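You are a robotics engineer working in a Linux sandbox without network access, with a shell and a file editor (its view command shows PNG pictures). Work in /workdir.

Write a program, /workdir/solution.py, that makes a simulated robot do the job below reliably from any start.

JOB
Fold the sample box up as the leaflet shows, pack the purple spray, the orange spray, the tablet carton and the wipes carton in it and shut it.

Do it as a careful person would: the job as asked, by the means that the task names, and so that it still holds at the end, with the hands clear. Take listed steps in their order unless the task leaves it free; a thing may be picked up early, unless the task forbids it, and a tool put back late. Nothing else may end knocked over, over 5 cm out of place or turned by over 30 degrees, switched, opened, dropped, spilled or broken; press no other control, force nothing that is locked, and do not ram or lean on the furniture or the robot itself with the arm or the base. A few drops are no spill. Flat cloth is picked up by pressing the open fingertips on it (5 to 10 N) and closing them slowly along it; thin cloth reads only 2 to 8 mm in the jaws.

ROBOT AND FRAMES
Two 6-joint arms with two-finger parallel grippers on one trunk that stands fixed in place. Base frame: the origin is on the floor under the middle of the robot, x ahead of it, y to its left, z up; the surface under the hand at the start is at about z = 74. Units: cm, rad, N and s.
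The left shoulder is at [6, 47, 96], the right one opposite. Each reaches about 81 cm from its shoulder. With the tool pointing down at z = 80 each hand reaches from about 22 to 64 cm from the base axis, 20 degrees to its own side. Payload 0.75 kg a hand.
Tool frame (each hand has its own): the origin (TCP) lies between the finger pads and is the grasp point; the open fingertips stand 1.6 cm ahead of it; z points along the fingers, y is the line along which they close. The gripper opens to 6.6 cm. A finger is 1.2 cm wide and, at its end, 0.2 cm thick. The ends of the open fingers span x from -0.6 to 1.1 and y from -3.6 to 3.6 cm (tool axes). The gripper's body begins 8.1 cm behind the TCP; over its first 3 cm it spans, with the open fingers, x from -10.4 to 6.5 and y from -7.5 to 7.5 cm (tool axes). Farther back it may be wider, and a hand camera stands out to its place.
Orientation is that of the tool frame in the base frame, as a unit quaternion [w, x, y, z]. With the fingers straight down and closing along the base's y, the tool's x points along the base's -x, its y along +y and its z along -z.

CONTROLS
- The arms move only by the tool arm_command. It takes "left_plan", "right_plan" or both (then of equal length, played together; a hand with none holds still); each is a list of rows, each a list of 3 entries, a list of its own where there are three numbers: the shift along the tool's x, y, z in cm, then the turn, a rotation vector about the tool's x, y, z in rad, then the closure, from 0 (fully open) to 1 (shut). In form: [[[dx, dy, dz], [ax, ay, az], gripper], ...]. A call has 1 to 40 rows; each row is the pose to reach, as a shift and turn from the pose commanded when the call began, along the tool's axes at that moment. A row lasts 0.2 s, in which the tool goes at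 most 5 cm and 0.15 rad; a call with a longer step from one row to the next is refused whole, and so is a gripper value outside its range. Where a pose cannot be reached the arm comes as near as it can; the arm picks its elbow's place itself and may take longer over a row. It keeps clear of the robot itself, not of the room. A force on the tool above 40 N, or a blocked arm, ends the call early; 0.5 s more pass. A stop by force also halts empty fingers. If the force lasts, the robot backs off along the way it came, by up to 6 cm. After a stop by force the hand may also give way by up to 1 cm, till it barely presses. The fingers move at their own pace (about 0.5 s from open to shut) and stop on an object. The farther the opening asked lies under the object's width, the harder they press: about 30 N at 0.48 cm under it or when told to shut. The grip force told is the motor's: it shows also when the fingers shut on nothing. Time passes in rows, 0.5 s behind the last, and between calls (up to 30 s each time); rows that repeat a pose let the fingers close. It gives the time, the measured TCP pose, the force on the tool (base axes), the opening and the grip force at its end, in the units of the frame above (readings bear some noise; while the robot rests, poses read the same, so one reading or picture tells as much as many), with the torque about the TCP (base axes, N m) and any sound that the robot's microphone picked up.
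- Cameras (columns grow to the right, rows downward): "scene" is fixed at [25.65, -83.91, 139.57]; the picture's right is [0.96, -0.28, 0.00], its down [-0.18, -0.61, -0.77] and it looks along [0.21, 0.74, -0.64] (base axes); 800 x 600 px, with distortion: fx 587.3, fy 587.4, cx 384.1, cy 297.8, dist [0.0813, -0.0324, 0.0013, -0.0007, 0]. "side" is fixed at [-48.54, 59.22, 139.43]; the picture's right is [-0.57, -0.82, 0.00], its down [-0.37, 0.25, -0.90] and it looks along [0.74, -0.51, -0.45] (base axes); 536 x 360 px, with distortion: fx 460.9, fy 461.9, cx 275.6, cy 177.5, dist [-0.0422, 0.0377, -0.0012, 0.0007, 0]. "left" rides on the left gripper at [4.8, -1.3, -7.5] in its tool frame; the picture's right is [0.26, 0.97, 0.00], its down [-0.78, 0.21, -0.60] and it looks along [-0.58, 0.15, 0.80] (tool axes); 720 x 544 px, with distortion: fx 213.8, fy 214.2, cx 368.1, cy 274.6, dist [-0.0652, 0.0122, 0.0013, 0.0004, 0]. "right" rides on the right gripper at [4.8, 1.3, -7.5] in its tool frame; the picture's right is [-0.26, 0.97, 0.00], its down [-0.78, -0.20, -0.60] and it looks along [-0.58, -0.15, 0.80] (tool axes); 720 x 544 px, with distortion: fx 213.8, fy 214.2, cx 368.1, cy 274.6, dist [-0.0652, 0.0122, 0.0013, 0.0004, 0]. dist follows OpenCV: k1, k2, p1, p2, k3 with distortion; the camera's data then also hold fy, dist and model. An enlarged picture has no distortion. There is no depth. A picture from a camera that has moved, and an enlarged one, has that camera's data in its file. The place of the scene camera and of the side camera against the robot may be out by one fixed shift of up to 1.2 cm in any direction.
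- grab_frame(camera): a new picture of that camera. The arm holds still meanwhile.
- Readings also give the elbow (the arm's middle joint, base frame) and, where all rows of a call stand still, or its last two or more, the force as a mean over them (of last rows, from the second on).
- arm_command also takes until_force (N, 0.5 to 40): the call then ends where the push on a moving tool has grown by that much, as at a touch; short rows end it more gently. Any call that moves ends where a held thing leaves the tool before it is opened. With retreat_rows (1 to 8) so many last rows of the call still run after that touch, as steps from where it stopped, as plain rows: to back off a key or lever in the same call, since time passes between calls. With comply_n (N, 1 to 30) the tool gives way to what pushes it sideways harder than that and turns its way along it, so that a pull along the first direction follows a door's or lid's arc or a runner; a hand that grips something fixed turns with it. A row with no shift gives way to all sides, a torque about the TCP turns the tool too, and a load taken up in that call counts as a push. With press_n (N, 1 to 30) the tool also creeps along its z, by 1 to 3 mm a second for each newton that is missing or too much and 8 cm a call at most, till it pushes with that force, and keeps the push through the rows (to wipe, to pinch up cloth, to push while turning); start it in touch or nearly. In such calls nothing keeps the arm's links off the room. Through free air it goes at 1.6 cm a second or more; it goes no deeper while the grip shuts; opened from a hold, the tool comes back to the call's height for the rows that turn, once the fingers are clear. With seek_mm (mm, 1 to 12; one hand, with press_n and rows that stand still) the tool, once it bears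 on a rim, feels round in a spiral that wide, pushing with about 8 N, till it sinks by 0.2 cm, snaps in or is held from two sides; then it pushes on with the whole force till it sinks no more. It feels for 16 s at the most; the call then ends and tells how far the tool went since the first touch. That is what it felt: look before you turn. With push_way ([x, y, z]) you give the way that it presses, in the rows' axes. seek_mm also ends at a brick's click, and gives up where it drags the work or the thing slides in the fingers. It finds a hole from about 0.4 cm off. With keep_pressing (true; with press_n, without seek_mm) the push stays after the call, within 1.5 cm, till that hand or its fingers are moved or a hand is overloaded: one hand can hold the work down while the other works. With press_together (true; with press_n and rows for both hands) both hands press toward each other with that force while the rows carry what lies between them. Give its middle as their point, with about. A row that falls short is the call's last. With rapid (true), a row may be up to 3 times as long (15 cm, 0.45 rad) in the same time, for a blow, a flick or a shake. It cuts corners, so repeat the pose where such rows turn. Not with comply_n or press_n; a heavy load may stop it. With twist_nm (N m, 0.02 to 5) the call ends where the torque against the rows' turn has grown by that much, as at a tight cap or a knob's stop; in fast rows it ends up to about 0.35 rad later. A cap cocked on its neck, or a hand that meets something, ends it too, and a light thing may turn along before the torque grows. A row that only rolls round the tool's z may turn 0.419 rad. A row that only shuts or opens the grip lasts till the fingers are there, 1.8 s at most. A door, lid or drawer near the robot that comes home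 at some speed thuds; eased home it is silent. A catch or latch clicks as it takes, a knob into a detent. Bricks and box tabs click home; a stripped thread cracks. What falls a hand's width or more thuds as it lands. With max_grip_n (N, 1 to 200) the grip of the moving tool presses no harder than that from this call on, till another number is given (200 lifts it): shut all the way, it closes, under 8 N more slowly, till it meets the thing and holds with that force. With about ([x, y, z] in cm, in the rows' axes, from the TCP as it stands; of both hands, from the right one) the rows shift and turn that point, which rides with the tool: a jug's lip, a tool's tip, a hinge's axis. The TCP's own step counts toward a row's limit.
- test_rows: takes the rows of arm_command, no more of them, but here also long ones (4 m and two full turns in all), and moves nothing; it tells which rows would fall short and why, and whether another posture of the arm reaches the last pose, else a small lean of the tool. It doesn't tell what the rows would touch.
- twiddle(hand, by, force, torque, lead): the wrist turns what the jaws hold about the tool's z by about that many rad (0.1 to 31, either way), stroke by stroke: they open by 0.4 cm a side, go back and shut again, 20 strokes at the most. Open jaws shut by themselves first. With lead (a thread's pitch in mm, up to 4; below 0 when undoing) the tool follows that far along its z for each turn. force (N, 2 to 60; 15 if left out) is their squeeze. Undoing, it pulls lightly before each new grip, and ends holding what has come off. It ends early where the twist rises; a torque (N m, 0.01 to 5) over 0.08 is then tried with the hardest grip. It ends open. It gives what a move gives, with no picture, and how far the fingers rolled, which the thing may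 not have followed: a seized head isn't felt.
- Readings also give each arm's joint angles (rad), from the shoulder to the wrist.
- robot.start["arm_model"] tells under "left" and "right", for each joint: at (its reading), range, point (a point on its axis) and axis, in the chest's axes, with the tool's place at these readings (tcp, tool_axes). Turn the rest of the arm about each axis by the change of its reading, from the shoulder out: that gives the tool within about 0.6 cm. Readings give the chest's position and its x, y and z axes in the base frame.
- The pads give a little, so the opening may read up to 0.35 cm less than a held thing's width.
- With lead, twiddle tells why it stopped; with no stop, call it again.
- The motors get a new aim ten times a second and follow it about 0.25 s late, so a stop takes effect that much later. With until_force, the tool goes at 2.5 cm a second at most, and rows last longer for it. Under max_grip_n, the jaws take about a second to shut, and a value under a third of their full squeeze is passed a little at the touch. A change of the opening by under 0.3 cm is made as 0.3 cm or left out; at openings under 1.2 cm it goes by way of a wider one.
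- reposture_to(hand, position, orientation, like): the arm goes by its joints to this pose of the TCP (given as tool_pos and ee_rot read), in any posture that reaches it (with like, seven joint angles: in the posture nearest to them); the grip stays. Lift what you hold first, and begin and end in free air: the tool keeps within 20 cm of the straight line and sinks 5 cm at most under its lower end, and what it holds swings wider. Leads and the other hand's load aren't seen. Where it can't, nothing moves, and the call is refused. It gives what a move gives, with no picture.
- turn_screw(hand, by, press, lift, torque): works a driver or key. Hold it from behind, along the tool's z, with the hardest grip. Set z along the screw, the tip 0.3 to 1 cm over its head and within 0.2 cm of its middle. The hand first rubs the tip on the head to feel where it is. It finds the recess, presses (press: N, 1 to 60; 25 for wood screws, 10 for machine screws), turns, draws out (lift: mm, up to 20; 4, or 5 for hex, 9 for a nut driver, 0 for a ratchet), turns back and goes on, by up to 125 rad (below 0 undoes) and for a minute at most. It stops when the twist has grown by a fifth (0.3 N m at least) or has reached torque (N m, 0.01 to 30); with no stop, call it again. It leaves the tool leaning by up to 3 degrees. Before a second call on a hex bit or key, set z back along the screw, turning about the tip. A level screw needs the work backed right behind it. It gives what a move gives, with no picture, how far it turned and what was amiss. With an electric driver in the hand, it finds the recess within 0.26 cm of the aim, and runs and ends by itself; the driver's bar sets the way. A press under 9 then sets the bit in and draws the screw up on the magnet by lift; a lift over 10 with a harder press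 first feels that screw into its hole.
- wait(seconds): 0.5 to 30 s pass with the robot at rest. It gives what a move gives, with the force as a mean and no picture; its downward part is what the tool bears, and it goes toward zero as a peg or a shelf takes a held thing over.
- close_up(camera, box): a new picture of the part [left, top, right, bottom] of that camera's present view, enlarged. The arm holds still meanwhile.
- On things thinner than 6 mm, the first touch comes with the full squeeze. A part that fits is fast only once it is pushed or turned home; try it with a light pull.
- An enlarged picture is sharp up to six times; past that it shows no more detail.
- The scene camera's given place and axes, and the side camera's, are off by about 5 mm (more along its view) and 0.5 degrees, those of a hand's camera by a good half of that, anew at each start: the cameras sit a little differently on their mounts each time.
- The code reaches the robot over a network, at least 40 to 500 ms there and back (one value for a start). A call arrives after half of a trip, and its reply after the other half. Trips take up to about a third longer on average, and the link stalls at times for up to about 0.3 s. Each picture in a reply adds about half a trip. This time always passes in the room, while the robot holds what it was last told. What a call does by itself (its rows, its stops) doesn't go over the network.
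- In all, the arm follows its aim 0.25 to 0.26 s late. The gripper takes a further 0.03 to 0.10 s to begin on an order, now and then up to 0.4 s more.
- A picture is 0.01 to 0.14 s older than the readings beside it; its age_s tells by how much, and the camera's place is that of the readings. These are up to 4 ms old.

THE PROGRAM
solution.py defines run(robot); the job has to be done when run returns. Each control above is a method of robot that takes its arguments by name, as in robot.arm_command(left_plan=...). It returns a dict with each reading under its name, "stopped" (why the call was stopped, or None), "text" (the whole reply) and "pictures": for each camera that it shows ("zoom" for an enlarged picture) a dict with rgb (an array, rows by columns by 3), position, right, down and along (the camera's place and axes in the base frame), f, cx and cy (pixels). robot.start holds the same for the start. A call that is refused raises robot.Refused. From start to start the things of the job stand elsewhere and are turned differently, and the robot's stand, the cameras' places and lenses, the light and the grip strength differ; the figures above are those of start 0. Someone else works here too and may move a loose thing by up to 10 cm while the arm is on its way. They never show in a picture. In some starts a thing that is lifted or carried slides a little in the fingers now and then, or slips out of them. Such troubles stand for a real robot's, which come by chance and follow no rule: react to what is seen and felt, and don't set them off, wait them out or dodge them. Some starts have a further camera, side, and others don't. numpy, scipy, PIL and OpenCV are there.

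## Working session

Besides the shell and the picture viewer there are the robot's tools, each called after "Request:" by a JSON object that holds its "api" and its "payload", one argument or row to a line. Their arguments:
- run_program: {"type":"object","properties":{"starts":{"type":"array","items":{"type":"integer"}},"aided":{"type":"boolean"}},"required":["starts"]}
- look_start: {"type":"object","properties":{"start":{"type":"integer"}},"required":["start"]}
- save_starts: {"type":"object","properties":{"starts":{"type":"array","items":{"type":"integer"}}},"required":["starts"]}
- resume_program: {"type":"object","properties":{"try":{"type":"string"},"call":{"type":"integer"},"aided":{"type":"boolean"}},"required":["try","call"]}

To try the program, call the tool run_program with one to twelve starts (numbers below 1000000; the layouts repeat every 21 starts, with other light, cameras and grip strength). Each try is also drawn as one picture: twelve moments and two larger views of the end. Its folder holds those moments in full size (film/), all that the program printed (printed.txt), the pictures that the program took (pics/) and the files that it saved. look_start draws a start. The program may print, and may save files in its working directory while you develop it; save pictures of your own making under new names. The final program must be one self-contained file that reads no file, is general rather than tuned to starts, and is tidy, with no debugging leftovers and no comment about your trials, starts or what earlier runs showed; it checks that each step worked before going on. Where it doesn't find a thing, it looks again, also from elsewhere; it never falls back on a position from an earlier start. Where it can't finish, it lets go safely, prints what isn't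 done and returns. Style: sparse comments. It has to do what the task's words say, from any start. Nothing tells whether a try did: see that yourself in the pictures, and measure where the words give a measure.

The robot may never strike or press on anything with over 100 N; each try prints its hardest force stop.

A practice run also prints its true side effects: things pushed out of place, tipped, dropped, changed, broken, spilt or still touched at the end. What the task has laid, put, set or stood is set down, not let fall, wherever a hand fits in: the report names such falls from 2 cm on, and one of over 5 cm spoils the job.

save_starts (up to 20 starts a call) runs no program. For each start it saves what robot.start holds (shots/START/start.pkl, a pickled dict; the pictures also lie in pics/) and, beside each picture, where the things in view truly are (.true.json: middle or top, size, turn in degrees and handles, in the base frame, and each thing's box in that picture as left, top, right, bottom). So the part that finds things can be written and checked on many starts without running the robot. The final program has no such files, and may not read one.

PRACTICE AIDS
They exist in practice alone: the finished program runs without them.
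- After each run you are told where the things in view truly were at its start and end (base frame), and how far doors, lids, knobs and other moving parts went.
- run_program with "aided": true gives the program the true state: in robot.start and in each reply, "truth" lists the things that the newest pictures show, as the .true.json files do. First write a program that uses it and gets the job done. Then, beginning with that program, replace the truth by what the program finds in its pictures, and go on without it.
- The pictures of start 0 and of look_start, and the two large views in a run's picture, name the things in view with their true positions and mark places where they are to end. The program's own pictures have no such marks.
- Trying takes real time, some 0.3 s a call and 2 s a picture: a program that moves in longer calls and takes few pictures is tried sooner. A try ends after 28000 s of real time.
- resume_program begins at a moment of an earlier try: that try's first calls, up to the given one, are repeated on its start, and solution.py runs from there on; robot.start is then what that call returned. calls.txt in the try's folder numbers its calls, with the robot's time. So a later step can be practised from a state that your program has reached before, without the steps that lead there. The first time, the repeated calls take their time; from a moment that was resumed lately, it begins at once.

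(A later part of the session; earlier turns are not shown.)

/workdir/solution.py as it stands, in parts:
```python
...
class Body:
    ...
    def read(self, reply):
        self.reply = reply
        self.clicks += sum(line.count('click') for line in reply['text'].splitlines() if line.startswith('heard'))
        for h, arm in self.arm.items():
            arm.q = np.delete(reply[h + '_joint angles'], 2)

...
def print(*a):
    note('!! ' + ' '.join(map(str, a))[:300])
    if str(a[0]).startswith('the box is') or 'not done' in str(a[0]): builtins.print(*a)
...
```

Request:
{"api": "run_program", "payload": {
  "starts": [117,126,127,132,133,136,137,138,139,140],
  "aided": true
}}

```text
start 117: the program ran to its end; ended at 1717 s after 1614 calls; force stops 2, the hardest at 40 N; side effects: none; picture: runs/124_start117/film.png
truly, at the start (base frame, cm): sample box middle [43.3, -13.0, 74.1], turned -166.0 degrees; purple spray middle [35.7, 20.6, 76.1], turned -85.0 degrees; sample box inside top [43.3, -13.2, 74.3], turned -166.0 degrees; orange spray middle [36.3, 14.2, 76.1], turned -85.0 degrees; tablet carton middle [55.4, 9.2, 75.1], turned 5.0 degrees; wipes carton middle [59.6, 18.4, 75.0], turned -99.0 degrees; bottle rest middle [35.9, 17.4, 74.6], turned -85.0 degrees; sample box right side middle [31.6, -15.9, 74.1], turned to 0.0 degrees (shut 90.0, open 0.0); sample box right front ear middle [29.1, -5.5, 74.1], turned to -0.0 degrees (shut 90.0, open 0.0); sample box right back ear middle [34.1, -26.1, 74.1], turned to 0.0 degrees (shut 90.0, open 0.0); sample box front wall middle [40.8, -2.8, 74.1], turned to -0.0 degrees (shut 90.0, open 0.0); sample box wall top middle [40.2, -0.1, 74.1], turned to -0.0 degrees (shut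 90.0, open 0.0); sample box back wall middle [45.8, -23.3, 74.1], turned to -0.0 degrees (shut 90.0, open 0.0); sample box inner wall middle [39.5, 2.5, 74.1], turned to 0.0 degrees (shut 90.0, open 0.0); sample box left side middle [55.0, -10.2, 74.1], turned to 0.0 degrees (shut 90.0, open 0.0); sample box right lid wing middle [37.5, -36.0, 74.1], turned to 0.0 degrees (shut 90.0, open 0.0)
truly, at the end (base frame, cm): sample box middle [32.6, -2.4, 74.1], turned 168.0 degrees; purple spray middle [32.9, -8.5, 75.9], turned -102.0 degrees; sample box inside top [32.6, -2.6, 74.3], turned 168.0 degrees; orange spray middle [33.8, -5.1, 75.8], turned 78.0 degrees; tablet carton middle [36.8, -1.1, 75.4], turned -102.0 degrees; wipes carton middle [29.7, 1.1, 75.3], turned 169.0 degrees; bottle rest middle [36.0, 17.5, 74.6], turned -86.0 degrees; sample box back wall middle [31.0, -10.4, 76.6], turned to 89.6 degrees (shut 90.0, open 0.0); sample box right back ear middle [24.2, -8.7, 76.6], turned to 89.6 degrees (shut 90.0, open 0.0); sample box left back ear middle [37.9, -11.4, 76.6], turned to 91.6 degrees (shut 90.0, open 0.0); sample box right front ear middle [27.6, 6.6, 76.6], turned to 89.6 degrees (shut 90.0, open 0.0); sample box wall top middle [34.2, 5.3, 79.0], turned to 85.2 degrees (shut 90.0, open 0.0); sample box front wall middle [34.3, 5.6, 76.6], turned to 89.4 degrees (shut 90.0, open 0.0); sample box inner wall middle [34.1, 4.9, 76.6], turned to 93.9 degrees (shut 90.0, open 0.0); sample box lid middle [32.5, -2.9, 78.8], turned to 91.7 degrees (shut 90.0, open 0.0); sample box lid flap middle [34.1, 4.6, 76.6], turned to 88.5 degrees (shut 90.0, open 0.0)
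truly, parts that move: sample box right side turns from 90 (shut) to 0 (open) degrees: 0 at the start, 0 to 161.1 on the way, 89.3 at the end; sample box right front ear turns from 90 (shut) to 0 (open) degrees: -0 at the start, -78.3 to 171.2 on the way, 89.6 at the end; sample box right back ear turns from 90 (shut) to 0 (open) degrees: 0 at the start, -78.3 to 172 on the way, 89.6 at the end; sample box front wall turns from 90 (shut) to 0 (open) degrees: -0 at the start, -2.6 to 90.6 on the way, 89.4 at the end; sample box wall top turns from 90 (shut) to 0 (open) degrees: -0 at the start, -0 to 97.5 on the way, 85.2 at the end; sample box back wall turns from 90 (shut) to 0 (open) degrees: -0 at the start, -0.3 to 90.5 on the way, 89.6 at the end; sample box inner wall turns from 90 (shut) to 0 (open) degrees: 0 at the start, 0 to 110.3 on the way, 93.9 at the end; sample box left side turns from 90 (shut) to 0 (open) degrees: 0 at the start, 0 to 151.8 on the way, 89.3 at the end
the box is folded, packed and shut

start 126: the program ran to its end; ended at 1605 s after 1515 calls; force stops 1, the hardest at 40 N; side effects: none; picture: runs/124_start126/film.png
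truly, at the start (base frame, cm): sample box middle [43.4, -14.4, 74.1], turned 165.0 degrees; purple spray middle [31.5, 19.7, 76.1], turned -25.0 degrees; sample box inside top [43.3, -14.6, 74.3], turned 165.0 degrees; orange spray middle [37.3, 17.0, 76.1], turned -25.0 degrees; tablet carton middle [66.2, 16.3, 75.1], turned 138.0 degrees; wipes carton middle [54.1, 18.5, 75.0], turned 91.0 degrees; bottle rest middle [34.3, 18.3, 74.6], turned -25.0 degrees; sample box inner wall middle [47.6, 1.0, 74.1], turned to 0.0 degrees (shut 90.0, open 0.0); sample box right side middle [31.7, -11.3, 74.1], turned to 0.0 degrees (shut 90.0, open 0.0); sample box right front ear middle [34.6, -0.9, 74.1], turned to -0.0 degrees (shut 90.0, open 0.0); sample box wall top middle [46.9, -1.6, 74.1], turned to -0.0 degrees (shut 90.0, open 0.0); sample box right back ear middle [29.0, -21.4, 74.1], turned to 0.0 degrees (shut 90.0, open 0.0); sample box front wall middle [46.2, -4.2, 74.1], turned to -0.0 degrees (shut 90.0, open 0.0); sample box back wall middle [40.6, -24.6, 74.1], turned to -0.0 degrees (shut 90.0, open 0.0); sample box right lid wing middle [27.2, -31.7, 74.1], turned to 0.0 degrees (shut 90.0, open 0.0); sample box left front ear middle [57.8, -7.2, 74.1], turned to -0.0 degrees (shut 90.0, open 0.0)
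truly, at the end (base frame, cm): sample box inside top [32.6, -1.5, 74.3], turned 167.0 degrees; tablet carton middle [29.7, 1.3, 75.4], turned 77.0 degrees; wipes carton middle [36.9, -0.2, 75.3], turned 77.0 degrees; bottle rest middle [34.4, 18.1, 74.6], turned -25.0 degrees; sample box back wall middle [30.9, -9.3, 76.6], turned to 90.0 degrees (shut 90.0, open 0.0); sample box wall top middle [34.4, 6.3, 79.0], turned to 79.7 degrees (shut 90.0, open 0.0); sample box front wall middle [34.5, 6.6, 76.6], turned to 89.5 degrees (shut 90.0, open 0.0); sample box inner wall middle [34.3, 5.9, 76.7], turned to 99.3 degrees (shut 90.0, open 0.0); sample box lid flap middle [34.3, 5.6, 76.6], turned to 89.0 degrees (shut 90.0, open 0.0); sample box lid middle [32.6, -1.8, 78.8], turned to 91.3 degrees (shut 90.0, open 0.0); sample box right side middle [23.2, 0.8, 76.6], turned to 89.3 degrees (shut 90.0, open 0.0); sample box right lid wing middle [23.6, 0.5, 76.9], turned to 90.0 degrees (shut 90.0, open 0.0); sample box left lid wing middle [41.6, -3.6, 76.9], turned to 90.1 degrees (shut 90.0, open 0.0); sample box left side middle [42.1, -3.5, 76.6], turned to 89.3 degrees (shut 90.0, open 0.0); folded teal t-shirt middle [47.7, -67.0, 76.9], turned -89.0 degrees; folded teal t-shirt middle [47.2, -66.8, 74.9], turned -91.0 degrees
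truly, parts that move: sample box inner wall turns from 90 (shut) to 0 (open) degrees: 0 at the start, 0 to 108.6 on the way, 99.3 at the end; sample box right side turns from 90 (shut) to 0 (open) degrees: 0 at the start, 0 to 161 on the way, 89.3 at the end; sample box right front ear turns from 90 (shut) to 0 (open) degrees: -0 at the start, -78.4 to 172 on the way, 89.6 at the end; sample box wall top turns from 90 (shut) to 0 (open) degrees: -0 at the start, -0 to 97.2 on the way, 79.7 at the end; sample box right back ear turns from 90 (shut) to 0 (open) degrees: 0 at the start, -78.4 to 172 on the way, 89.6 at the end; sample box front wall turns from 90 (shut) to 0 (open) degrees: -0 at the start, -3.5 to 90.6 on the way, 89.5 at the end; sample box back wall turns from 90 (shut) to 0 (open) degrees: -0 at the start, -0.4 to 90.5 on the way, 90 at the end; sample box right lid wing turns from 90 (shut) to 0 (open) degrees: 0 at the start, 0 to 164.8 on the way, 90 at the end
the box is folded, packed and shut

start 127: the program ran to its end; ended at 1616 s after 1506 calls; force stops 1, the hardest at 40 N; side effects: none; picture: runs/124_start127/film.png
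truly, at the start (base frame, cm): sample box middle [42.3, -7.9, 74.1], turned 175.0 degrees; purple spray middle [39.8, 23.9, 76.1], turned -171.0 degrees; sample box inside top [42.2, -8.1, 74.3], turned 175.0 degrees; orange spray middle [33.5, 22.9, 76.1], turned -171.0 degrees; tablet carton middle [49.4, 17.5, 75.1], turned -111.0 degrees; wipes carton middle [59.1, 27.5, 75.0], turned -99.0 degrees; sample box right side middle [30.2, -6.8, 74.1], turned to 0.0 degrees (shut 90.0, open 0.0); bottle rest middle [36.7, 23.4, 74.6], turned -171.0 degrees; sample box right front ear middle [31.2, 3.9, 74.1], turned to -0.0 degrees (shut 90.0, open 0.0); sample box front wall middle [43.2, 2.6, 74.1], turned to -0.0 degrees (shut 90.0, open 0.0); sample box right back ear middle [29.3, -17.3, 74.1], turned to 0.0 degrees (shut 90.0, open 0.0); sample box wall top middle [43.5, 5.3, 74.1], turned to -0.0 degrees (shut 90.0, open 0.0); sample box back wall middle [41.3, -18.5, 74.1], turned to -0.0 degrees (shut 90.0, open 0.0); sample box inner wall middle [43.7, 8.0, 74.1], turned to 0.0 degrees (shut 90.0, open 0.0); sample box left side middle [54.3, -9.0, 74.1], turned to 0.0 degrees (shut 90.0, open 0.0); sample box left front ear middle [55.2, 1.7, 74.1], turned to -0.0 degrees (shut 90.0, open 0.0)
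truly, at the end (base frame, cm): sample box middle [32.7, 0.2, 74.1], turned 168.0 degrees; purple spray middle [31.8, -5.2, 75.9], turned 77.0 degrees; orange spray middle [32.0, -2.0, 75.9], turned -97.0 degrees; tablet carton middle [29.6, 3.0, 75.4], turned -101.0 degrees; wipes carton middle [36.9, 1.9, 75.3], turned -101.0 degrees; bottle rest middle [36.3, 23.3, 74.6], turned -170.0 degrees; sample box right front ear middle [27.6, 9.2, 76.6], turned to 89.6 degrees (shut 90.0, open 0.0); sample box wall top middle [34.3, 7.9, 79.0], turned to 81.5 degrees (shut 90.0, open 0.0); sample box back wall middle [31.0, -7.9, 76.6], turned to 87.6 degrees (shut 90.0, open 0.0); sample box left back ear middle [37.9, -8.9, 76.6], turned to 89.4 degrees (shut 90.0, open 0.0); sample box front wall middle [34.3, 8.2, 76.6], turned to 89.5 degrees (shut 90.0, open 0.0); sample box right back ear middle [24.3, -6.1, 76.6], turned to 89.9 degrees (shut 90.0, open 0.0); sample box inner wall middle [34.2, 7.5, 76.7], turned to 97.6 degrees (shut 90.0, open 0.0); sample box lid flap middle [34.1, 7.1, 76.6], turned to 85.8 degrees (shut 90.0, open 0.0); folded teal t-shirt middle [47.6, -62.0, 76.9], turned -89.0 degrees; sample box left front ear middle [40.9, 6.5, 76.6], turned to 89.6 degrees (shut 90.0, open 0.0)
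truly, parts that move: sample box right side turns from 90 (shut) to 0 (open) degrees: 0 at the start, 0 to 160.9 on the way, 89.5 at the end; sample box right front ear turns from 90 (shut) to 0 (open) degrees: -0 at the start, -76 to 172 on the way, 89.6 at the end; sample box front wall turns from 90 (shut) to 0 (open) degrees: -0 at the start, -1.9 to 90.7 on the way, 89.5 at the end; sample box right back ear turns from 90 (shut) to 0 (open) degrees: 0 at the start, -75.9 to 172 on the way, 89.9 at the end; sample box wall top turns from 90 (shut) to 0 (open) degrees: -0 at the start, -0 to 97.9 on the way, 81.5 at the end; sample box back wall turns from 90 (shut) to 0 (open) degrees: -0 at the start, -0.4 to 90.5 on the way, 87.6 at the end; sample box inner wall turns from 90 (shut) to 0 (open) degrees: 0 at the start, 0 to 111.3 on the way, 97.6 at the end; sample box left side turns from 90 (shut) to 0 (open) degrees: 0 at the start, 0 to 150.5 on the way, 89.5 at the end
the box is folded, packed and shut

start 132: the program ran to its end; ended at 2218 s after 2142 calls; force stops 2, the hardest at 40 N; side effects: none; picture: runs/124_start132/film.png
truly, at the start (base frame, cm): sample box middle [47.9, -7.4, 74.1], turned -165.0 degrees; purple spray middle [39.1, 17.7, 76.1], turned 92.0 degrees; sample box inside top [47.9, -7.5, 74.3], turned -165.0 degrees; orange spray middle [38.9, 24.1, 76.1], turned 92.0 degrees; tablet carton middle [71.8, 23.4, 75.1], turned 26.0 degrees; wipes carton middle [59.0, 24.8, 75.0], turned 72.0 degrees; sample box right side middle [36.3, -10.5, 74.1], turned to 0.0 degrees (shut 90.0, open 0.0); sample box right front ear middle [33.4, -0.2, 74.1], turned to -0.0 degrees (shut 90.0, open 0.0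); sample box right back ear middle [39.1, -20.7, 74.1], turned to 0.0 degrees (shut 90.0, open 0.0); sample box front wall middle [45.1, 2.8, 74.1], turned to -0.0 degrees (shut 90.0, open 0.0); bottle rest middle [39.1, 20.9, 74.6], turned 92.0 degrees; sample box wall top middle [44.4, 5.5, 74.1], turned to -0.0 degrees (shut 90.0, open 0.0); sample box inner wall middle [43.7, 8.1, 74.1], turned to 0.0 degrees (shut 90.0, open 0.0); sample box back wall middle [50.7, -17.6, 74.1], turned to -0.0 degrees (shut 90.0, open 0.0); sample box right lid wing middle [42.8, -30.5, 74.1], turned to 0.0 degrees (shut 90.0, open 0.0); sample box left side middle [59.5, -4.2, 74.1], turned to 0.0 degrees (shut 90.0, open 0.0)
truly, at the end (base frame, cm): sample box middle [35.9, 2.2, 74.1], turned 180.0 degrees; purple spray middle [37.2, -3.3, 75.8], turned -87.0 degrees; sample box inside top [35.9, 2.1, 74.3], turned 180.0 degrees; orange spray middle [35.5, -0.3, 75.8], turned -86.0 degrees; tablet carton middle [32.2, 4.2, 75.4], turned 90.0 degrees; wipes carton middle [39.5, 4.4, 75.3], turned 89.0 degrees; bottle rest middle [39.2, 21.1, 74.6], turned 92.0 degrees; sample box right front ear middle [29.2, 10.1, 76.6], turned to 89.6 degrees (shut 90.0, open 0.0); sample box wall top middle [35.9, 10.1, 79.0], turned to 79.4 degrees (shut 90.0, open 0.0); sample box front wall middle [35.9, 10.4, 76.6], turned to 89.5 degrees (shut 90.0, open 0.0); sample box inner wall middle [35.9, 9.7, 76.7], turned to 99.6 degrees (shut 90.0, open 0.0); sample box lid flap middle [35.9, 9.4, 76.7], turned to 88.8 degrees (shut 90.0, open 0.0); sample box back wall middle [35.9, -5.9, 76.6], turned to 89.9 degrees (shut 90.0, open 0.0); sample box right side middle [26.2, 2.3, 76.6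], turned to 89.3 degrees (shut 90.0, open 0.0); sample box right lid wing middle [26.7, 2.0, 76.9], turned to 89.0 degrees (shut 90.0, open 0.0); sample box lid middle [35.9, 1.7, 78.8], turned to 91.4 degrees (shut 90.0, open 0.0)
truly, parts that move: sample box right side turns from 90 (shut) to 0 (open) degrees: 0 at the start, 0 to 158.8 on the way, 89.3 at the end; sample box right front ear turns from 90 (shut) to 0 (open) degrees: -0 at the start, -71.3 to 168.6 on the way, 89.6 at the end; sample box right back ear turns from 90 (shut) to 0 (open) degrees: 0 at the start, -71.3 to 167.6 on the way, 89.6 at the end; sample box front wall turns from 90 (shut) to 0 (open) degrees: -0 at the start, -1.9 to 90.6 on the way, 89.5 at the end; sample box wall top turns from 90 (shut) to 0 (open) degrees: -0 at the start, -0 to 97.8 on the way, 79.4 at the end; sample box inner wall turns from 90 (shut) to 0 (open) degrees: 0 at the start, 0 to 109.7 on the way, 99.6 at the end; sample box back wall turns from 90 (shut) to 0 (open) degrees: -0 at the start, -1.7 to 90.5 on the way, 89.9 at the end; sample box right lid wing turns from 90 (shut) to 0 (open) degrees: 0 at the start, 0 to 164.9 on the way, 89 at the end
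the box is folded, packed and shut

start 133: the program ran to its end; ended at 1812 s after 1666 calls; force stops 2, the hardest at 40 N; side effects: none; picture: runs/124_start133/film.png
truly, at the start (base frame, cm): sample box middle [42.3, -9.8, 74.1], turned -173.0 degrees; purple spray middle [33.7, 25.0, 76.1], turned -65.0 degrees; sample box inside top [42.3, -10.0, 74.3], turned -173.0 degrees; orange spray middle [36.3, 19.2, 76.1], turned -65.0 degrees; tablet carton middle [48.7, 27.0, 75.1], turned -71.0 degrees; wipes carton middle [53.9, 17.4, 75.0], turned -116.0 degrees; sample box right front ear middle [29.1, -0.5, 74.1], turned to -0.0 degrees (shut 90.0, open 0.0); sample box front wall middle [41.1, 0.7, 74.1], turned to -0.0 degrees (shut 90.0, open 0.0); bottle rest middle [34.9, 22.1, 74.6], turned -65.0 degrees; sample box wall top middle [40.8, 3.4, 74.1], turned to -0.0 degrees (shut 90.0, open 0.0); sample box right side middle [30.3, -11.2, 74.1], turned to 0.0 degrees (shut 90.0, open 0.0); sample box inner wall middle [40.5, 6.1, 74.1], turned to 0.0 degrees (shut 90.0, open 0.0); sample box left front ear middle [53.0, 2.3, 74.1], turned to -0.0 degrees (shut 90.0, open 0.0); sample box right back ear middle [31.6, -21.6, 74.1], turned to 0.0 degrees (shut 90.0, open 0.0); sample box back wall middle [43.5, -20.3, 74.1], turned to -0.0 degrees (shut 90.0, open 0.0); sample box left side middle [54.3, -8.4, 74.1], turned to 0.0 degrees (shut 90.0, open 0.0)
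truly, at the end (base frame, cm): sample box middle [36.4, 3.0, 74.1], turned 179.0 degrees; purple spray middle [36.8, -2.6, 75.9], turned 91.0 degrees; orange spray middle [36.3, 0.8, 75.8], turned -93.0 degrees; bottle rest middle [34.6, 22.7, 74.6], turned -66.0 degrees; sample box wall top middle [36.4, 10.8, 79.0], turned to 81.1 degrees (shut 90.0, open 0.0); sample box front wall middle [36.4, 11.2, 76.6], turned to 89.5 degrees (shut 90.0, open 0.0); sample box inner wall middle [36.4, 10.4, 76.7], turned to 98.0 degrees (shut 90.0, open 0.0); sample box lid flap middle [36.4, 10.1, 76.7], turned to 88.8 degrees (shut 90.0, open 0.0); sample box right back ear middle [29.3, -4.8, 76.6], turned to 89.6 degrees (shut 90.0, open 0.0); sample box right side middle [26.7, 3.1, 76.6], turned to 89.3 degrees (shut 90.0, open 0.0); sample box right lid wing middle [27.1, 2.8, 76.9], turned to 89.0 degrees (shut 90.0, open 0.0); sample box back wall middle [36.3, -5.2, 76.6], turned to 89.9 degrees (shut 90.0, open 0.0); folded teal t-shirt middle [47.6, -62.0, 76.9], turned -89.0 degrees; sample box lid middle [36.3, 2.5, 78.8], turned to 91.4 degrees (shut 90.0, open 0.0); folded teal t-shirt middle [47.2, -61.8, 74.9], turned -91.0 degrees; sample box left back ear middle [43.2, -4.9, 76.6], turned to 89.9 degrees (shut 90.0, open 0.0)
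truly, parts that move: sample box right front ear turns from 90 (shut) to 0 (open) degrees: -0 at the start, -78.1 to 168 on the way, 89.6 at the end; sample box front wall turns from 90 (shut) to 0 (open) degrees: -0 at the start, -4 to 90.6 on the way, 89.5 at the end; sample box wall top turns from 90 (shut) to 0 (open) degrees: -0 at the start, -0.4 to 97.5 on the way, 81.1 at the end; sample box right side turns from 90 (shut) to 0 (open) degrees: 0 at the start, 0 to 160.9 on the way, 89.3 at the end; sample box inner wall turns from 90 (shut) to 0 (open) degrees: 0 at the start, 0 to 109.6 on the way, 98 at the end; sample box left front ear turns from 90 (shut) to 0 (open) degrees: -0 at the start, -69.9 to 169.7 on the way, 89.6 at the end; sample box right back ear turns from 90 (shut) to 0 (open) degrees: 0 at the start, -78 to 171.8 on the way, 89.6 at the end; sample box back wall turns from 90 (shut) to 0 (open) degrees: -0 at the start, -0.3 to 90.5 on the way, 89.9 at the end
the box is folded, packed and shut

start 136: the program ran to its end; ended at 1903 s after 1653 calls; force stops 3, the hardest at 40 N; side effects: none; picture: runs/124_start136/film.png
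truly, at the start (base frame, cm): sample box middle [43.9, -9.6, 74.1], turned -155.0 degrees; purple spray middle [37.1, 20.3, 76.1], turned -131.0 degrees; sample box inside top [43.9, -9.8, 74.3], turned -155.0 degrees; orange spray middle [32.9, 15.5, 76.1], turned -131.0 degrees; tablet carton middle [48.6, 20.0, 75.1], turned -77.0 degrees; wipes carton middle [62.6, 18.4, 75.0], turned -163.0 degrees; sample box right front ear middle [28.4, -5.1, 74.1], turned to -0.0 degrees (shut 90.0, open 0.0); sample box right side middle [33.0, -14.8, 74.1], turned to 0.0 degrees (shut 90.0, open 0.0); sample box front wall middle [39.3, -0.1, 74.1], turned to -0.0 degrees (shut 90.0, open 0.0); sample box wall top middle [38.1, 2.4, 74.1], turned to -0.0 degrees (shut 90.0, open 0.0); sample box inner wall middle [37.0, 4.8, 74.1], turned to 0.0 degrees (shut 90.0, open 0.0); bottle rest middle [34.9, 18.0, 74.6], turned -131.0 degrees; sample box right back ear middle [37.5, -24.3, 74.1], turned to 0.0 degrees (shut 90.0, open 0.0); sample box back wall middle [48.4, -19.2, 74.1], turned to -0.0 degrees (shut 90.0, open 0.0); sample box left front ear middle [50.1, 5.2, 74.1], turned to -0.0 degrees (shut 90.0, open 0.0); sample box left side middle [54.8, -4.5, 74.1], turned to 0.0 degrees (shut 90.0, open 0.0)
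truly, at the end (base frame, cm): sample box middle [33.9, -1.8, 74.1], turned 169.0 degrees; purple spray middle [33.1, -7.3, 75.9], turned 78.0 degrees; orange spray middle [33.3, -3.9, 75.8], turned -99.0 degrees; tablet carton middle [30.9, 1.1, 75.4], turned -101.0 degrees; wipes carton middle [37.8, -0.4, 75.3], turned 78.0 degrees; bottle rest middle [35.2, 18.2, 74.6], turned -132.0 degrees; sample box back wall middle [32.3, -9.9, 76.6], turned to 87.4 degrees (shut 90.0, open 0.0); sample box right back ear middle [25.5, -8.1, 76.6], turned to 89.5 degrees (shut 90.0, open 0.0); sample box left back ear middle [39.2, -10.9, 76.6], turned to 89.6 degrees (shut 90.0, open 0.0); sample box right front ear middle [28.8, 7.2, 76.6], turned to 89.6 degrees (shut 90.0, open 0.0); sample box wall top middle [35.4, 5.9, 79.0], turned to 84.3 degrees (shut 90.0, open 0.0); sample box front wall middle [35.5, 6.2, 76.6], turned to 89.4 degrees (shut 90.0, open 0.0); sample box inner wall middle [35.4, 5.5, 76.7], turned to 94.8 degrees (shut 90.0, open 0.0); sample box lid flap middle [35.3, 5.1, 76.7], turned to 86.0 degrees (shut 90.0, open 0.0); sample box lid middle [33.8, -2.5, 78.8], turned to 93.7 degrees (shut 90.0, open 0.0); sample box left front ear middle [42.1, 4.5, 76.6], turned to 89.6 degrees (shut 90.0, open 0.0)
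truly, parts that move: sample box right front ear turns from 90 (shut) to 0 (open) degrees: -0 at the start, -77.9 to 168.6 on the way, 89.6 at the end; sample box right side turns from 90 (shut) to 0 (open) degrees: 0 at the start, 0 to 160.9 on the way, 89.4 at the end; sample box front wall turns from 90 (shut) to 0 (open) degrees: -0 at the start, -1.6 to 90.6 on the way, 89.4 at the end; sample box wall top turns from 90 (shut) to 0 (open) degrees: -0 at the start, -0 to 97.9 on the way, 84.3 at the end; sample box inner wall turns from 90 (shut) to 0 (open) degrees: 0 at the start, 0 to 108.8 on the way, 94.8 at the end; sample box right back ear turns from 90 (shut) to 0 (open) degrees: 0 at the start, -77.9 to 167.3 on the way, 89.5 at the end; sample box back wall turns from 90 (shut) to 0 (open) degrees: -0 at the start, -0.3 to 90.5 on the way, 87.4 at the end; sample box left front ear turns from 90 (shut) to 0 (open) degrees: -0 at the start, -78.9 to 172 on the way, 89.6 at the end
the box is folded, packed and shut

start 137: the program ran to its end; ended at 2270 s after 1560 calls; force stops 2, the hardest at 40 N; side effects: none; picture: runs/124_start137/film.png
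truly, at the start (base frame, cm): sample box middle [46.0, -11.4, 74.1], turned -154.0 degrees; purple spray middle [35.3, 20.0, 76.1], turned -87.0 degrees; sample box inside top [46.1, -11.5, 74.3], turned -154.0 degrees; orange spray middle [35.6, 13.6, 76.1], turned -87.0 degrees; tablet carton middle [48.8, 21.5, 75.1], turned 118.0 degrees; wipes carton middle [57.4, 19.8, 75.0], turned 63.0 degrees; sample box right front ear middle [30.5, -6.9, 74.1], turned to -0.0 degrees (shut 90.0, open 0.0); sample box right side middle [35.1, -16.6, 74.1], turned to 0.0 degrees (shut 90.0, open 0.0); sample box front wall middle [41.4, -1.8, 74.1], turned to -0.0 degrees (shut 90.0, open 0.0); sample box wall top middle [40.2, 0.6, 74.1], turned to -0.0 degrees (shut 90.0, open 0.0); sample box inner wall middle [39.1, 3.1, 74.1], turned to 0.0 degrees (shut 90.0, open 0.0); bottle rest middle [35.4, 16.8, 74.6], turned -87.0 degrees; sample box right back ear middle [39.6, -26.1, 74.1], turned to 0.0 degrees (shut 90.0, open 0.0); sample box back wall middle [50.5, -20.9, 74.1], turned to -0.0 degrees (shut 90.0, open 0.0); sample box left front ear middle [52.2, 3.5, 74.1], turned to -0.0 degrees (shut 90.0, open 0.0); sample box left side middle [56.9, -6.2, 74.1], turned to 0.0 degrees (shut 90.0, open 0.0)
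truly, at the end (base frame, cm): sample box middle [31.3, -2.8, 74.1], turned 169.0 degrees; bottle rest middle [35.6, 17.3, 74.6], turned -88.0 degrees; sample box back wall middle [29.8, -11.0, 76.6], turned to 87.4 degrees (shut 90.0, open 0.0); sample box right front ear middle [26.1, 6.1, 76.6], turned to 89.6 degrees (shut 90.0, open 0.0); sample box wall top middle [32.8, 4.9, 79.0], turned to 84.8 degrees (shut 90.0, open 0.0); sample box lid middle [31.2, -3.5, 78.8], turned to 93.7 degrees (shut 90.0, open 0.0); sample box front wall middle [32.8, 5.2, 76.6], turned to 89.4 degrees (shut 90.0, open 0.0); sample box inner wall middle [32.7, 4.5, 76.7], turned to 94.4 degrees (shut 90.0, open 0.0); sample box left lid wing middle [40.3, -5.0, 76.9], turned to 89.3 degrees (shut 90.0, open 0.0); sample box right lid wing middle [22.2, -1.6, 76.9], turned to 89.9 degrees (shut 90.0, open 0.0); sample box left side middle [40.8, -4.6, 76.6], turned to 89.4 degrees (shut 90.0, open 0.0); sample box right side middle [21.8, -1.1, 76.6], turned to 89.4 degrees (shut 90.0, open 0.0); sample box left front ear middle [39.4, 3.6, 76.6], turned to 89.6 degrees (shut 90.0, open 0.0); folded teal t-shirt middle [47.6, -67.0, 76.9], turned -89.0 degrees; folded teal t-shirt middle [47.2, -66.8, 74.9], turned -91.0 degrees
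truly, parts that move: sample box right front ear turns from 90 (shut) to 0 (open) degrees: -0 at the start, -78.2 to 165.9 on the way, 89.6 at the end; sample box right side turns from 90 (shut) to 0 (open) degrees: 0 at the start, 0 to 161 on the way, 89.4 at the end; sample box front wall turns from 90 (shut) to 0 (open) degrees: -0 at the start, -4.1 to 90.6 on the way, 89.4 at the end; sample box wall top turns from 90 (shut) to 0 (open) degrees: -0 at the start, -0 to 97.9 on the way, 84.8 at the end; sample box inner wall turns from 90 (shut) to 0 (open) degrees: 0 at the start, 0 to 110.4 on the way, 94.4 at the end; sample box right back ear turns from 90 (shut) to 0 (open) degrees: 0 at the start, -78.2 to 172 on the way, 89.4 at the end; sample box back wall turns from 90 (shut) to 0 (open) degrees: -0 at the start, -1.3 to 90.5 on the way, 87.4 at the end; sample box left front ear turns from 90 (shut) to 0 (open) degrees: -0 at the start, -78.9 to 172 on the way, 89.6 at the end
the box is folded, packed and shut

start 138: the program ran to its end; ended at 1761 s after 1444 calls; force stops 1, the hardest at 40 N; side effects: none; picture: runs/124_start138/film.png
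truly, at the start (base frame, cm): sample box middle [43.3, -13.0, 74.1], turned -166.0 degrees; purple spray middle [35.7, 20.6, 76.1], turned -85.0 degrees; sample box inside top [43.3, -13.2, 74.3], turned -166.0 degrees; orange spray middle [36.3, 14.2, 76.1], turned -85.0 degrees; tablet carton middle [55.4, 9.2, 75.1], turned 5.0 degrees; wipes carton middle [59.6, 18.4, 75.0], turned -99.0 degrees; sample box right side middle [31.6, -15.9, 74.1], turned to 0.0 degrees (shut 90.0, open 0.0); sample box right front ear middle [29.1, -5.5, 74.1], turned to -0.0 degrees (shut 90.0, open 0.0); sample box front wall middle [40.8, -2.8, 74.1], turned to -0.0 degrees (shut 90.0, open 0.0); sample box wall top middle [40.2, -0.1, 74.1], turned to -0.0 degrees (shut 90.0, open 0.0); sample box inner wall middle [39.5, 2.5, 74.1], turned to 0.0 degrees (shut 90.0, open 0.0); sample box right back ear middle [34.1, -26.1, 74.1], turned to 0.0 degrees (shut 90.0, open 0.0); sample box back wall middle [45.8, -23.3, 74.1], turned to -0.0 degrees (shut 90.0, open 0.0); bottle rest middle [35.9, 17.4, 74.6], turned -85.0 degrees; sample box left side middle [55.0, -10.2, 74.1], turned to 0.0 degrees (shut 90.0, open 0.0); sample box left front ear middle [52.5, 0.2, 74.1], turned to -0.0 degrees (shut 90.0, open 0.0)
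truly, at the end (base frame, cm): sample box middle [30.9, -0.2, 74.1], turned 180.0 degrees; purple spray middle [31.1, -5.7, 75.9], turned 90.0 degrees; sample box inside top [30.9, -0.4, 74.3], turned 180.0 degrees; orange spray middle [30.6, -1.9, 75.9], turned -93.0 degrees; tablet carton middle [34.6, 2.1, 75.4], turned -90.0 degrees; wipes carton middle [27.1, 3.2, 75.3], turned 0.0 degrees; bottle rest middle [35.8, 18.8, 74.6], turned -84.0 degrees; sample box wall top middle [30.9, 7.6, 79.0], turned to 79.5 degrees (shut 90.0, open 0.0); sample box right back ear middle [23.9, -8.0, 76.6], turned to 89.6 degrees (shut 90.0, open 0.0); sample box back wall middle [30.9, -8.4, 76.6], turned to 89.9 degrees (shut 90.0, open 0.0); sample box right front ear middle [24.2, 7.6, 76.6], turned to 89.6 degrees (shut 90.0, open 0.0); sample box front wall middle [30.9, 8.0, 76.6], turned to 89.5 degrees (shut 90.0, open 0.0); sample box inner wall middle [30.9, 7.3, 76.7], turned to 99.5 degrees (shut 90.0, open 0.0); sample box lid flap middle [30.9, 6.9, 76.6], turned to 88.6 degrees (shut 90.0, open 0.0); sample box lid middle [30.9, -0.7, 78.7], turned to 91.6 degrees (shut 90.0, open 0.0); sample box right lid wing middle [21.7, -0.4, 76.9], turned to 89.4 degrees (shut 90.0, open 0.0)
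truly, parts that move: sample box right side turns from 90 (shut) to 0 (open) degrees: 0 at the start, 0 to 161.2 on the way, 89.3 at the end; sample box right front ear turns from 90 (shut) to 0 (open) degrees: -0 at the start, -78.9 to 169.4 on the way, 89.6 at the end; sample box front wall turns from 90 (shut) to 0 (open) degrees: -0 at the start, -2 to 90.6 on the way, 89.5 at the end; sample box wall top turns from 90 (shut) to 0 (open) degrees: -0 at the start, -0 to 97.7 on the way, 79.5 at the end; sample box inner wall turns from 90 (shut) to 0 (open) degrees: 0 at the start, 0 to 111.7 on the way, 99.5 at the end; sample box right back ear turns from 90 (shut) to 0 (open) degrees: 0 at the start, -78.9 to 172 on the way, 89.6 at the end; sample box back wall turns from 90 (shut) to 0 (open) degrees: -0 at the start, -0.3 to 90.5 on the way, 89.9 at the end; sample box left side turns from 90 (shut) to 0 (open) degrees: 0 at the start, 0 to 161.9 on the way, 89.3 at the end
the box is folded, packed and shut

start 139: the program ran to its end; ended at 1735 s after 1513 calls; force stops 1, the hardest at 40 N; side effects: none; picture: runs/124_start139/film.png
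truly, at the start (base frame, cm): sample box middle [43.4, -9.1, 74.1], turned 153.0 degrees; purple spray middle [37.7, 17.4, 76.1], turned 176.0 degrees; sample box inside top [43.4, -9.3, 74.3], turned 153.0 degrees; orange spray middle [31.3, 17.9, 76.1], turned 176.0 degrees; tablet carton middle [47.1, 15.8, 75.1], turned -169.0 degrees; wipes carton middle [61.3, 20.8, 75.0], turned -109.0 degrees; sample box right side middle [32.6, -3.7, 74.1], turned to 0.0 degrees (shut 90.0, open 0.0); sample box right front ear middle [37.5, 5.9, 74.1], turned to -0.0 degrees (shut 90.0, open 0.0); sample box right back ear middle [28.0, -13.1, 74.1], turned to 0.0 degrees (shut 90.0, open 0.0); sample box front wall middle [48.2, 0.4, 74.1], turned to -0.0 degrees (shut 90.0, open 0.0); sample box back wall middle [38.7, -18.6, 74.1], turned to -0.0 degrees (shut 90.0, open 0.0); sample box wall top middle [49.4, 2.8, 74.1], turned to -0.0 degrees (shut 90.0, open 0.0); bottle rest middle [34.5, 17.8, 74.6], turned 176.0 degrees; sample box inner wall middle [50.6, 5.2, 74.1], turned to 0.0 degrees (shut 90.0, open 0.0); sample box right lid wing middle [24.2, -22.9, 74.1], turned to 0.0 degrees (shut 90.0, open 0.0); sample box left side middle [54.2, -14.5, 74.1], turned to 0.0 degrees (shut 90.0, open 0.0)
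truly, at the end (base frame, cm): sample box middle [31.5, -0.9, 74.1], turned 169.0 degrees; purple spray middle [31.7, -6.9, 75.9], turned -108.0 degrees; orange spray middle [32.8, -3.4, 75.9], turned 81.0 degrees; tablet carton middle [28.4, 2.1, 75.4], turned -100.0 degrees; wipes carton middle [35.8, 0.9, 75.3], turned 169.0 degrees; bottle rest middle [34.5, 17.6, 74.6], turned 176.0 degrees; sample box back wall middle [30.0, -9.0, 76.6], turned to 87.5 degrees (shut 90.0, open 0.0); sample box right front ear middle [26.4, 8.1, 76.6], turned to 89.6 degrees (shut 90.0, open 0.0); sample box wall top middle [33.0, 6.9, 79.0], turned to 84.0 degrees (shut 90.0, open 0.0); sample box left back ear middle [36.9, -9.9, 76.6], turned to 89.5 degrees (shut 90.0, open 0.0); sample box right back ear middle [23.2, -7.2, 76.6], turned to 89.5 degrees (shut 90.0, open 0.0); sample box front wall middle [33.1, 7.2, 76.6], turned to 89.4 degrees (shut 90.0, open 0.0); sample box inner wall middle [33.0, 6.5, 76.7], turned to 95.2 degrees (shut 90.0, open 0.0); sample box lid flap middle [32.9, 6.0, 76.7], turned to 85.9 degrees (shut 90.0, open 0.0); sample box lid middle [31.4, -1.6, 78.8], turned to 93.7 degrees (shut 90.0, open 0.0); sample box right side middle [22.0, 1.0, 76.6], turned to 89.4 degrees (shut 90.0, open 0.0)
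truly, parts that move: sample box right side turns from 90 (shut) to 0 (open) degrees: 0 at the start, 0 to 160.9 on the way, 89.4 at the end; sample box right front ear turns from 90 (shut) to 0 (open) degrees: -0 at the start, -78.1 to 171.1 on the way, 89.6 at the end; sample box right back ear turns from 90 (shut) to 0 (open) degrees: 0 at the start, -78 to 172 on the way, 89.5 at the end; sample box front wall turns from 90 (shut) to 0 (open) degrees: -0 at the start, -2.6 to 90.6 on the way, 89.4 at the end; sample box back wall turns from 90 (shut) to 0 (open) degrees: -0 at the start, -0.4 to 90.5 on the way, 87.5 at the end; sample box wall top turns from 90 (shut) to 0 (open) degrees: -0 at the start, -0 to 97.5 on the way, 84 at the end; sample box inner wall turns from 90 (shut) to 0 (open) degrees: 0 at the start, 0 to 110.5 on the way, 95.2 at the end; sample box right lid wing turns from 90 (shut) to 0 (open) degrees: 0 at the start, 0 to 166.8 on the way, 91.6 at the end
the box is folded, packed and shut

start 140: the program ran to its end; ended at 1465 s after 1376 calls; force stops 0; side effects: none; picture: runs/124_start140/film.png
truly, at the start (base frame, cm): sample box middle [41.8, -18.6, 74.1], turned 169.0 degrees; purple spray middle [37.3, 20.3, 76.1], turned -114.0 degrees; sample box inside top [41.7, -18.7, 74.3], turned 169.0 degrees; orange spray middle [34.7, 14.4, 76.1], turned -114.0 degrees; tablet carton middle [51.3, 12.2, 75.1], turned 44.0 degrees; wipes carton middle [63.4, 20.3, 75.0], turned -109.0 degrees; bottle rest middle [35.9, 17.4, 74.6], turned -114.0 degrees; sample box inner wall middle [44.7, -2.8, 74.1], turned to 0.0 degrees (shut 90.0, open 0.0); sample box right front ear middle [31.9, -5.8,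 74.1], turned to -0.0 degrees (shut 90.0, open 0.0); sample box right side middle [29.9, -16.4, 74.1], turned to 0.0 degrees (shut 90.0, open 0.0); sample box wall top middle [44.2, -5.5, 74.1], turned to -0.0 degrees (shut 90.0, open 0.0); sample box front wall middle [43.7, -8.2, 74.1], turned to -0.0 degrees (shut 90.0, open 0.0); sample box right back ear middle [28.0, -26.7, 74.1], turned to 0.0 degrees (shut 90.0, open 0.0); sample box back wall middle [39.8, -29.0, 74.1], turned to -0.0 degrees (shut 90.0, open 0.0); sample box left front ear middle [55.6, -10.2, 74.1], turned to -0.0 degrees (shut 90.0, open 0.0); sample box left side middle [53.6, -20.8, 74.1], turned to 0.0 degrees (shut 90.0, open 0.0)
truly, at the end (base frame, cm): sample box middle [32.4, -0.2, 74.1], turned 168.0 degrees; tablet carton middle [29.4, 2.9, 75.4], turned 78.0 degrees; wipes carton middle [36.8, 1.3, 75.3], turned 167.0 degrees; bottle rest middle [36.2, 17.4, 74.6], turned -114.0 degrees; sample box right front ear middle [27.5, 8.9, 76.6], turned to 89.6 degrees (shut 90.0, open 0.0); sample box back wall middle [30.7, -8.2, 76.6], turned to 90.0 degrees (shut 90.0, open 0.0); sample box wall top middle [34.1, 7.5, 79.0], turned to 86.2 degrees (shut 90.0, open 0.0); sample box left back ear middle [37.6, -9.4, 76.6], turned to 89.6 degrees (shut 90.0, open 0.0); sample box front wall middle [34.2, 7.8, 76.6], turned to 89.4 degrees (shut 90.0, open 0.0); sample box inner wall middle [34.0, 7.1, 76.6], turned to 93.2 degrees (shut 90.0, open 0.0); sample box lid flap middle [33.9, 6.8, 76.7], turned to 88.6 degrees (shut 90.0, open 0.0); sample box left front ear middle [40.7, 6.0, 76.6], turned to 89.6 degrees (shut 90.0, open 0.0); sample box right side middle [23.0,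 1.8, 76.6], turned to 89.3 degrees (shut 90.0, open 0.0); sample box right lid wing middle [23.3, 1.5, 76.9], turned to 87.7 degrees (shut 90.0, open 0.0); sample box lid middle [32.3, -0.7, 78.8], turned to 91.2 degrees (shut 90.0, open 0.0); sample box left lid wing middle [41.4, -2.4, 76.9], turned to 87.7 degrees (shut 90.0, open 0.0)
truly, parts that move: sample box inner wall turns from 90 (shut) to 0 (open) degrees: 0 at the start, 0 to 111.1 on the way, 93.2 at the end; sample box right front ear turns from 90 (shut) to 0 (open) degrees: -0 at the start, -78.9 to 166.7 on the way, 89.6 at the end; sample box right side turns from 90 (shut) to 0 (open) degrees: 0 at the start, 0 to 161.1 on the way, 89.3 at the end; sample box wall top turns from 90 (shut) to 0 (open) degrees: -0 at the start, -0 to 97.7 on the way, 86.2 at the end; sample box front wall turns from 90 (shut) to 0 (open) degrees: -0 at the start, -3.2 to 90.5 on the way, 89.4 at the end; sample box right back ear turns from 90 (shut) to 0 (open) degrees: 0 at the start, -78.8 to 172 on the way, 89.6 at the end; sample box back wall turns from 90 (shut) to 0 (open) degrees: -0 at the start, -0.7 to 90.5 on the way, 90 at the end; sample box left front ear turns from 90 (shut) to 0 (open) degrees: -0 at the start, -78.9 to 169.2 on the way, 89.6 at the end
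the box is folded, packed and shut
```

```bash
cd /workdir; cp tmp/final_123.py solution.py; cat > tmp/near.py <<'EOF'
import glob,re,sys,collections
for f in sorted(sum([glob.glob(f'runs/{a}_start*/log.txt') for a in sys.argv[1:]],[])):
    L=open(f).read().split('\n'); c=collections.Counter(); ev=[]
    for l in L:
        w=l.split()
        if len(w)<3: continue
        if w[2]=='stroke': c[w[4]]+=1
        elif w[2]=='sweep': c[w[4][0]+w[5][-1]]+=1
        elif w[2] in('drag','prise','roll','lift','push','pick','put','straighten','draw'): c[w[2][:4]]+=1
        elif w[2]=='!!' and 'packed and shut' not in l: ev.append(w[0]+':'+' '.join(w[3:]).replace('the force on the tool passed its limit at','').replace('stopped in row','row')[:60])
        if 'BAD' in l: c['BAD']+=1
        if 'LOST' in l: c['LOST']+=1
    print(f.split('/')[1],' '.join(f'{k}={v}' for k,v in c.items())); print('      ',' | '.join(ev))
EOF
python3 tmp/near.py 124
```

```text
124_start117 drag=12 side+=8 side-=8 f+=1 f-=1 r+=2 r-=1 stra=4 pris=1 roll=1 wing+=4 wing-=4 flap=3 lift=1 pick=4 put=4 push=1
       522:row 23 (right hand):  40 N, of 25 | 550:row 23 (right hand):  40 N, of 24
124_start126 side+=8 side-=6 drag=8 f+=1 f-=1 r+=1 r-=1 stra=4 pris=1 roll=1 wing+=5 wing-=4 flap=3 lift=1 pick=6 put=5 push=1
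       875:row 16 (right hand):  40 N, of 22
124_start127 drag=8 side+=7 side-=8 f+=1 f-=1 r+=1 r-=1 stra=4 pris=1 roll=1 wing+=4 wing-=4 flap=3 lift=1 pick=5 put=4 push=1
       434:row 15 (right hand):  40 N, of 27 | 1349:the tablet carton is not between the fingers
124_start132 drag=25 side+=16 side-=8 f+=1 f-=1 r+=1 r-=1 stra=4 pris=1 roll=1 wing+=4 wing-=4 flap=4 lift=1 pick=6 put=5 push=1
       742:row 2 (right hand):  40 N, of 7 | 911:row 17 (right hand):  40 N, of 21 | 1987:the tablet carton is not between the fingers
124_start133 drag=12 side+=8 side-=7 f+=1 f-=1 r+=2 r-=1 stra=4 pris=1 roll=1 wing+=4 wing-=4 flap=4 lift=1 pick=6 put=4 push=1
       329:row 20 (right hand):  40 N, of 22 | 518:row 19 (right hand):  40 N, of 25 | 1506:row 8 (left hand): the held thing left the tool, of 11 | 1514:the tablet carton has slipped out of the fingers
124_start136 drag=13 side+=7 side-=10 f+=1 f-=1 r+=2 r-=1 stra=4 pris=1 roll=1 wing+=4 wing-=4 flap=3 lift=1 pick=4 put=4 push=1
       258:a move would fall short: right hand would fall short: row 1  | 347:row 23 (right hand):  40 N, of 23 | 562:row 20 (right hand):  40 N, of 25 | 588:row 23 (right hand):  40 N, of 23
124_start137 drag=14 side+=6 side-=7 f+=1 f-=1 r+=1 r-=1 stra=3 pris=1 roll=1 wing+=4 wing-=4 flap=4 lift=1 pick=5 put=4 push=1
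       458:row 25 (right hand):  40 N, of 25 | 487:row 23 (right hand):  40 N, of 23 | 1446:the wipes carton is not between the fingers
124_start138 drag=10 side+=6 side-=7 f+=1 f-=1 r+=1 r-=1 stra=4 pris=1 roll=1 wing+=3 wing-=4 flap=3 lift=1 pick=4 put=4 push=1
       450:row 24 (right hand):  40 N, of 25
124_start139 side+=7 side-=7 drag=9 f+=1 f-=1 r+=1 r-=1 stra=4 pris=1 roll=1 wing+=6 wing-=4 flap=3 lift=1 pick=5 put=4 push=1
       279:row 18 (right hand):  40 N, of 22 | 1361:the tablet carton is not between the fingers
124_start140 side+=6 drag=8 side-=6 f+=1 f-=1 r+=2 r-=1 stra=3 pris=1 roll=1 wing+=3 wing-=3 flap=3 lift=1 pick=4 put=4 push=1
       
```

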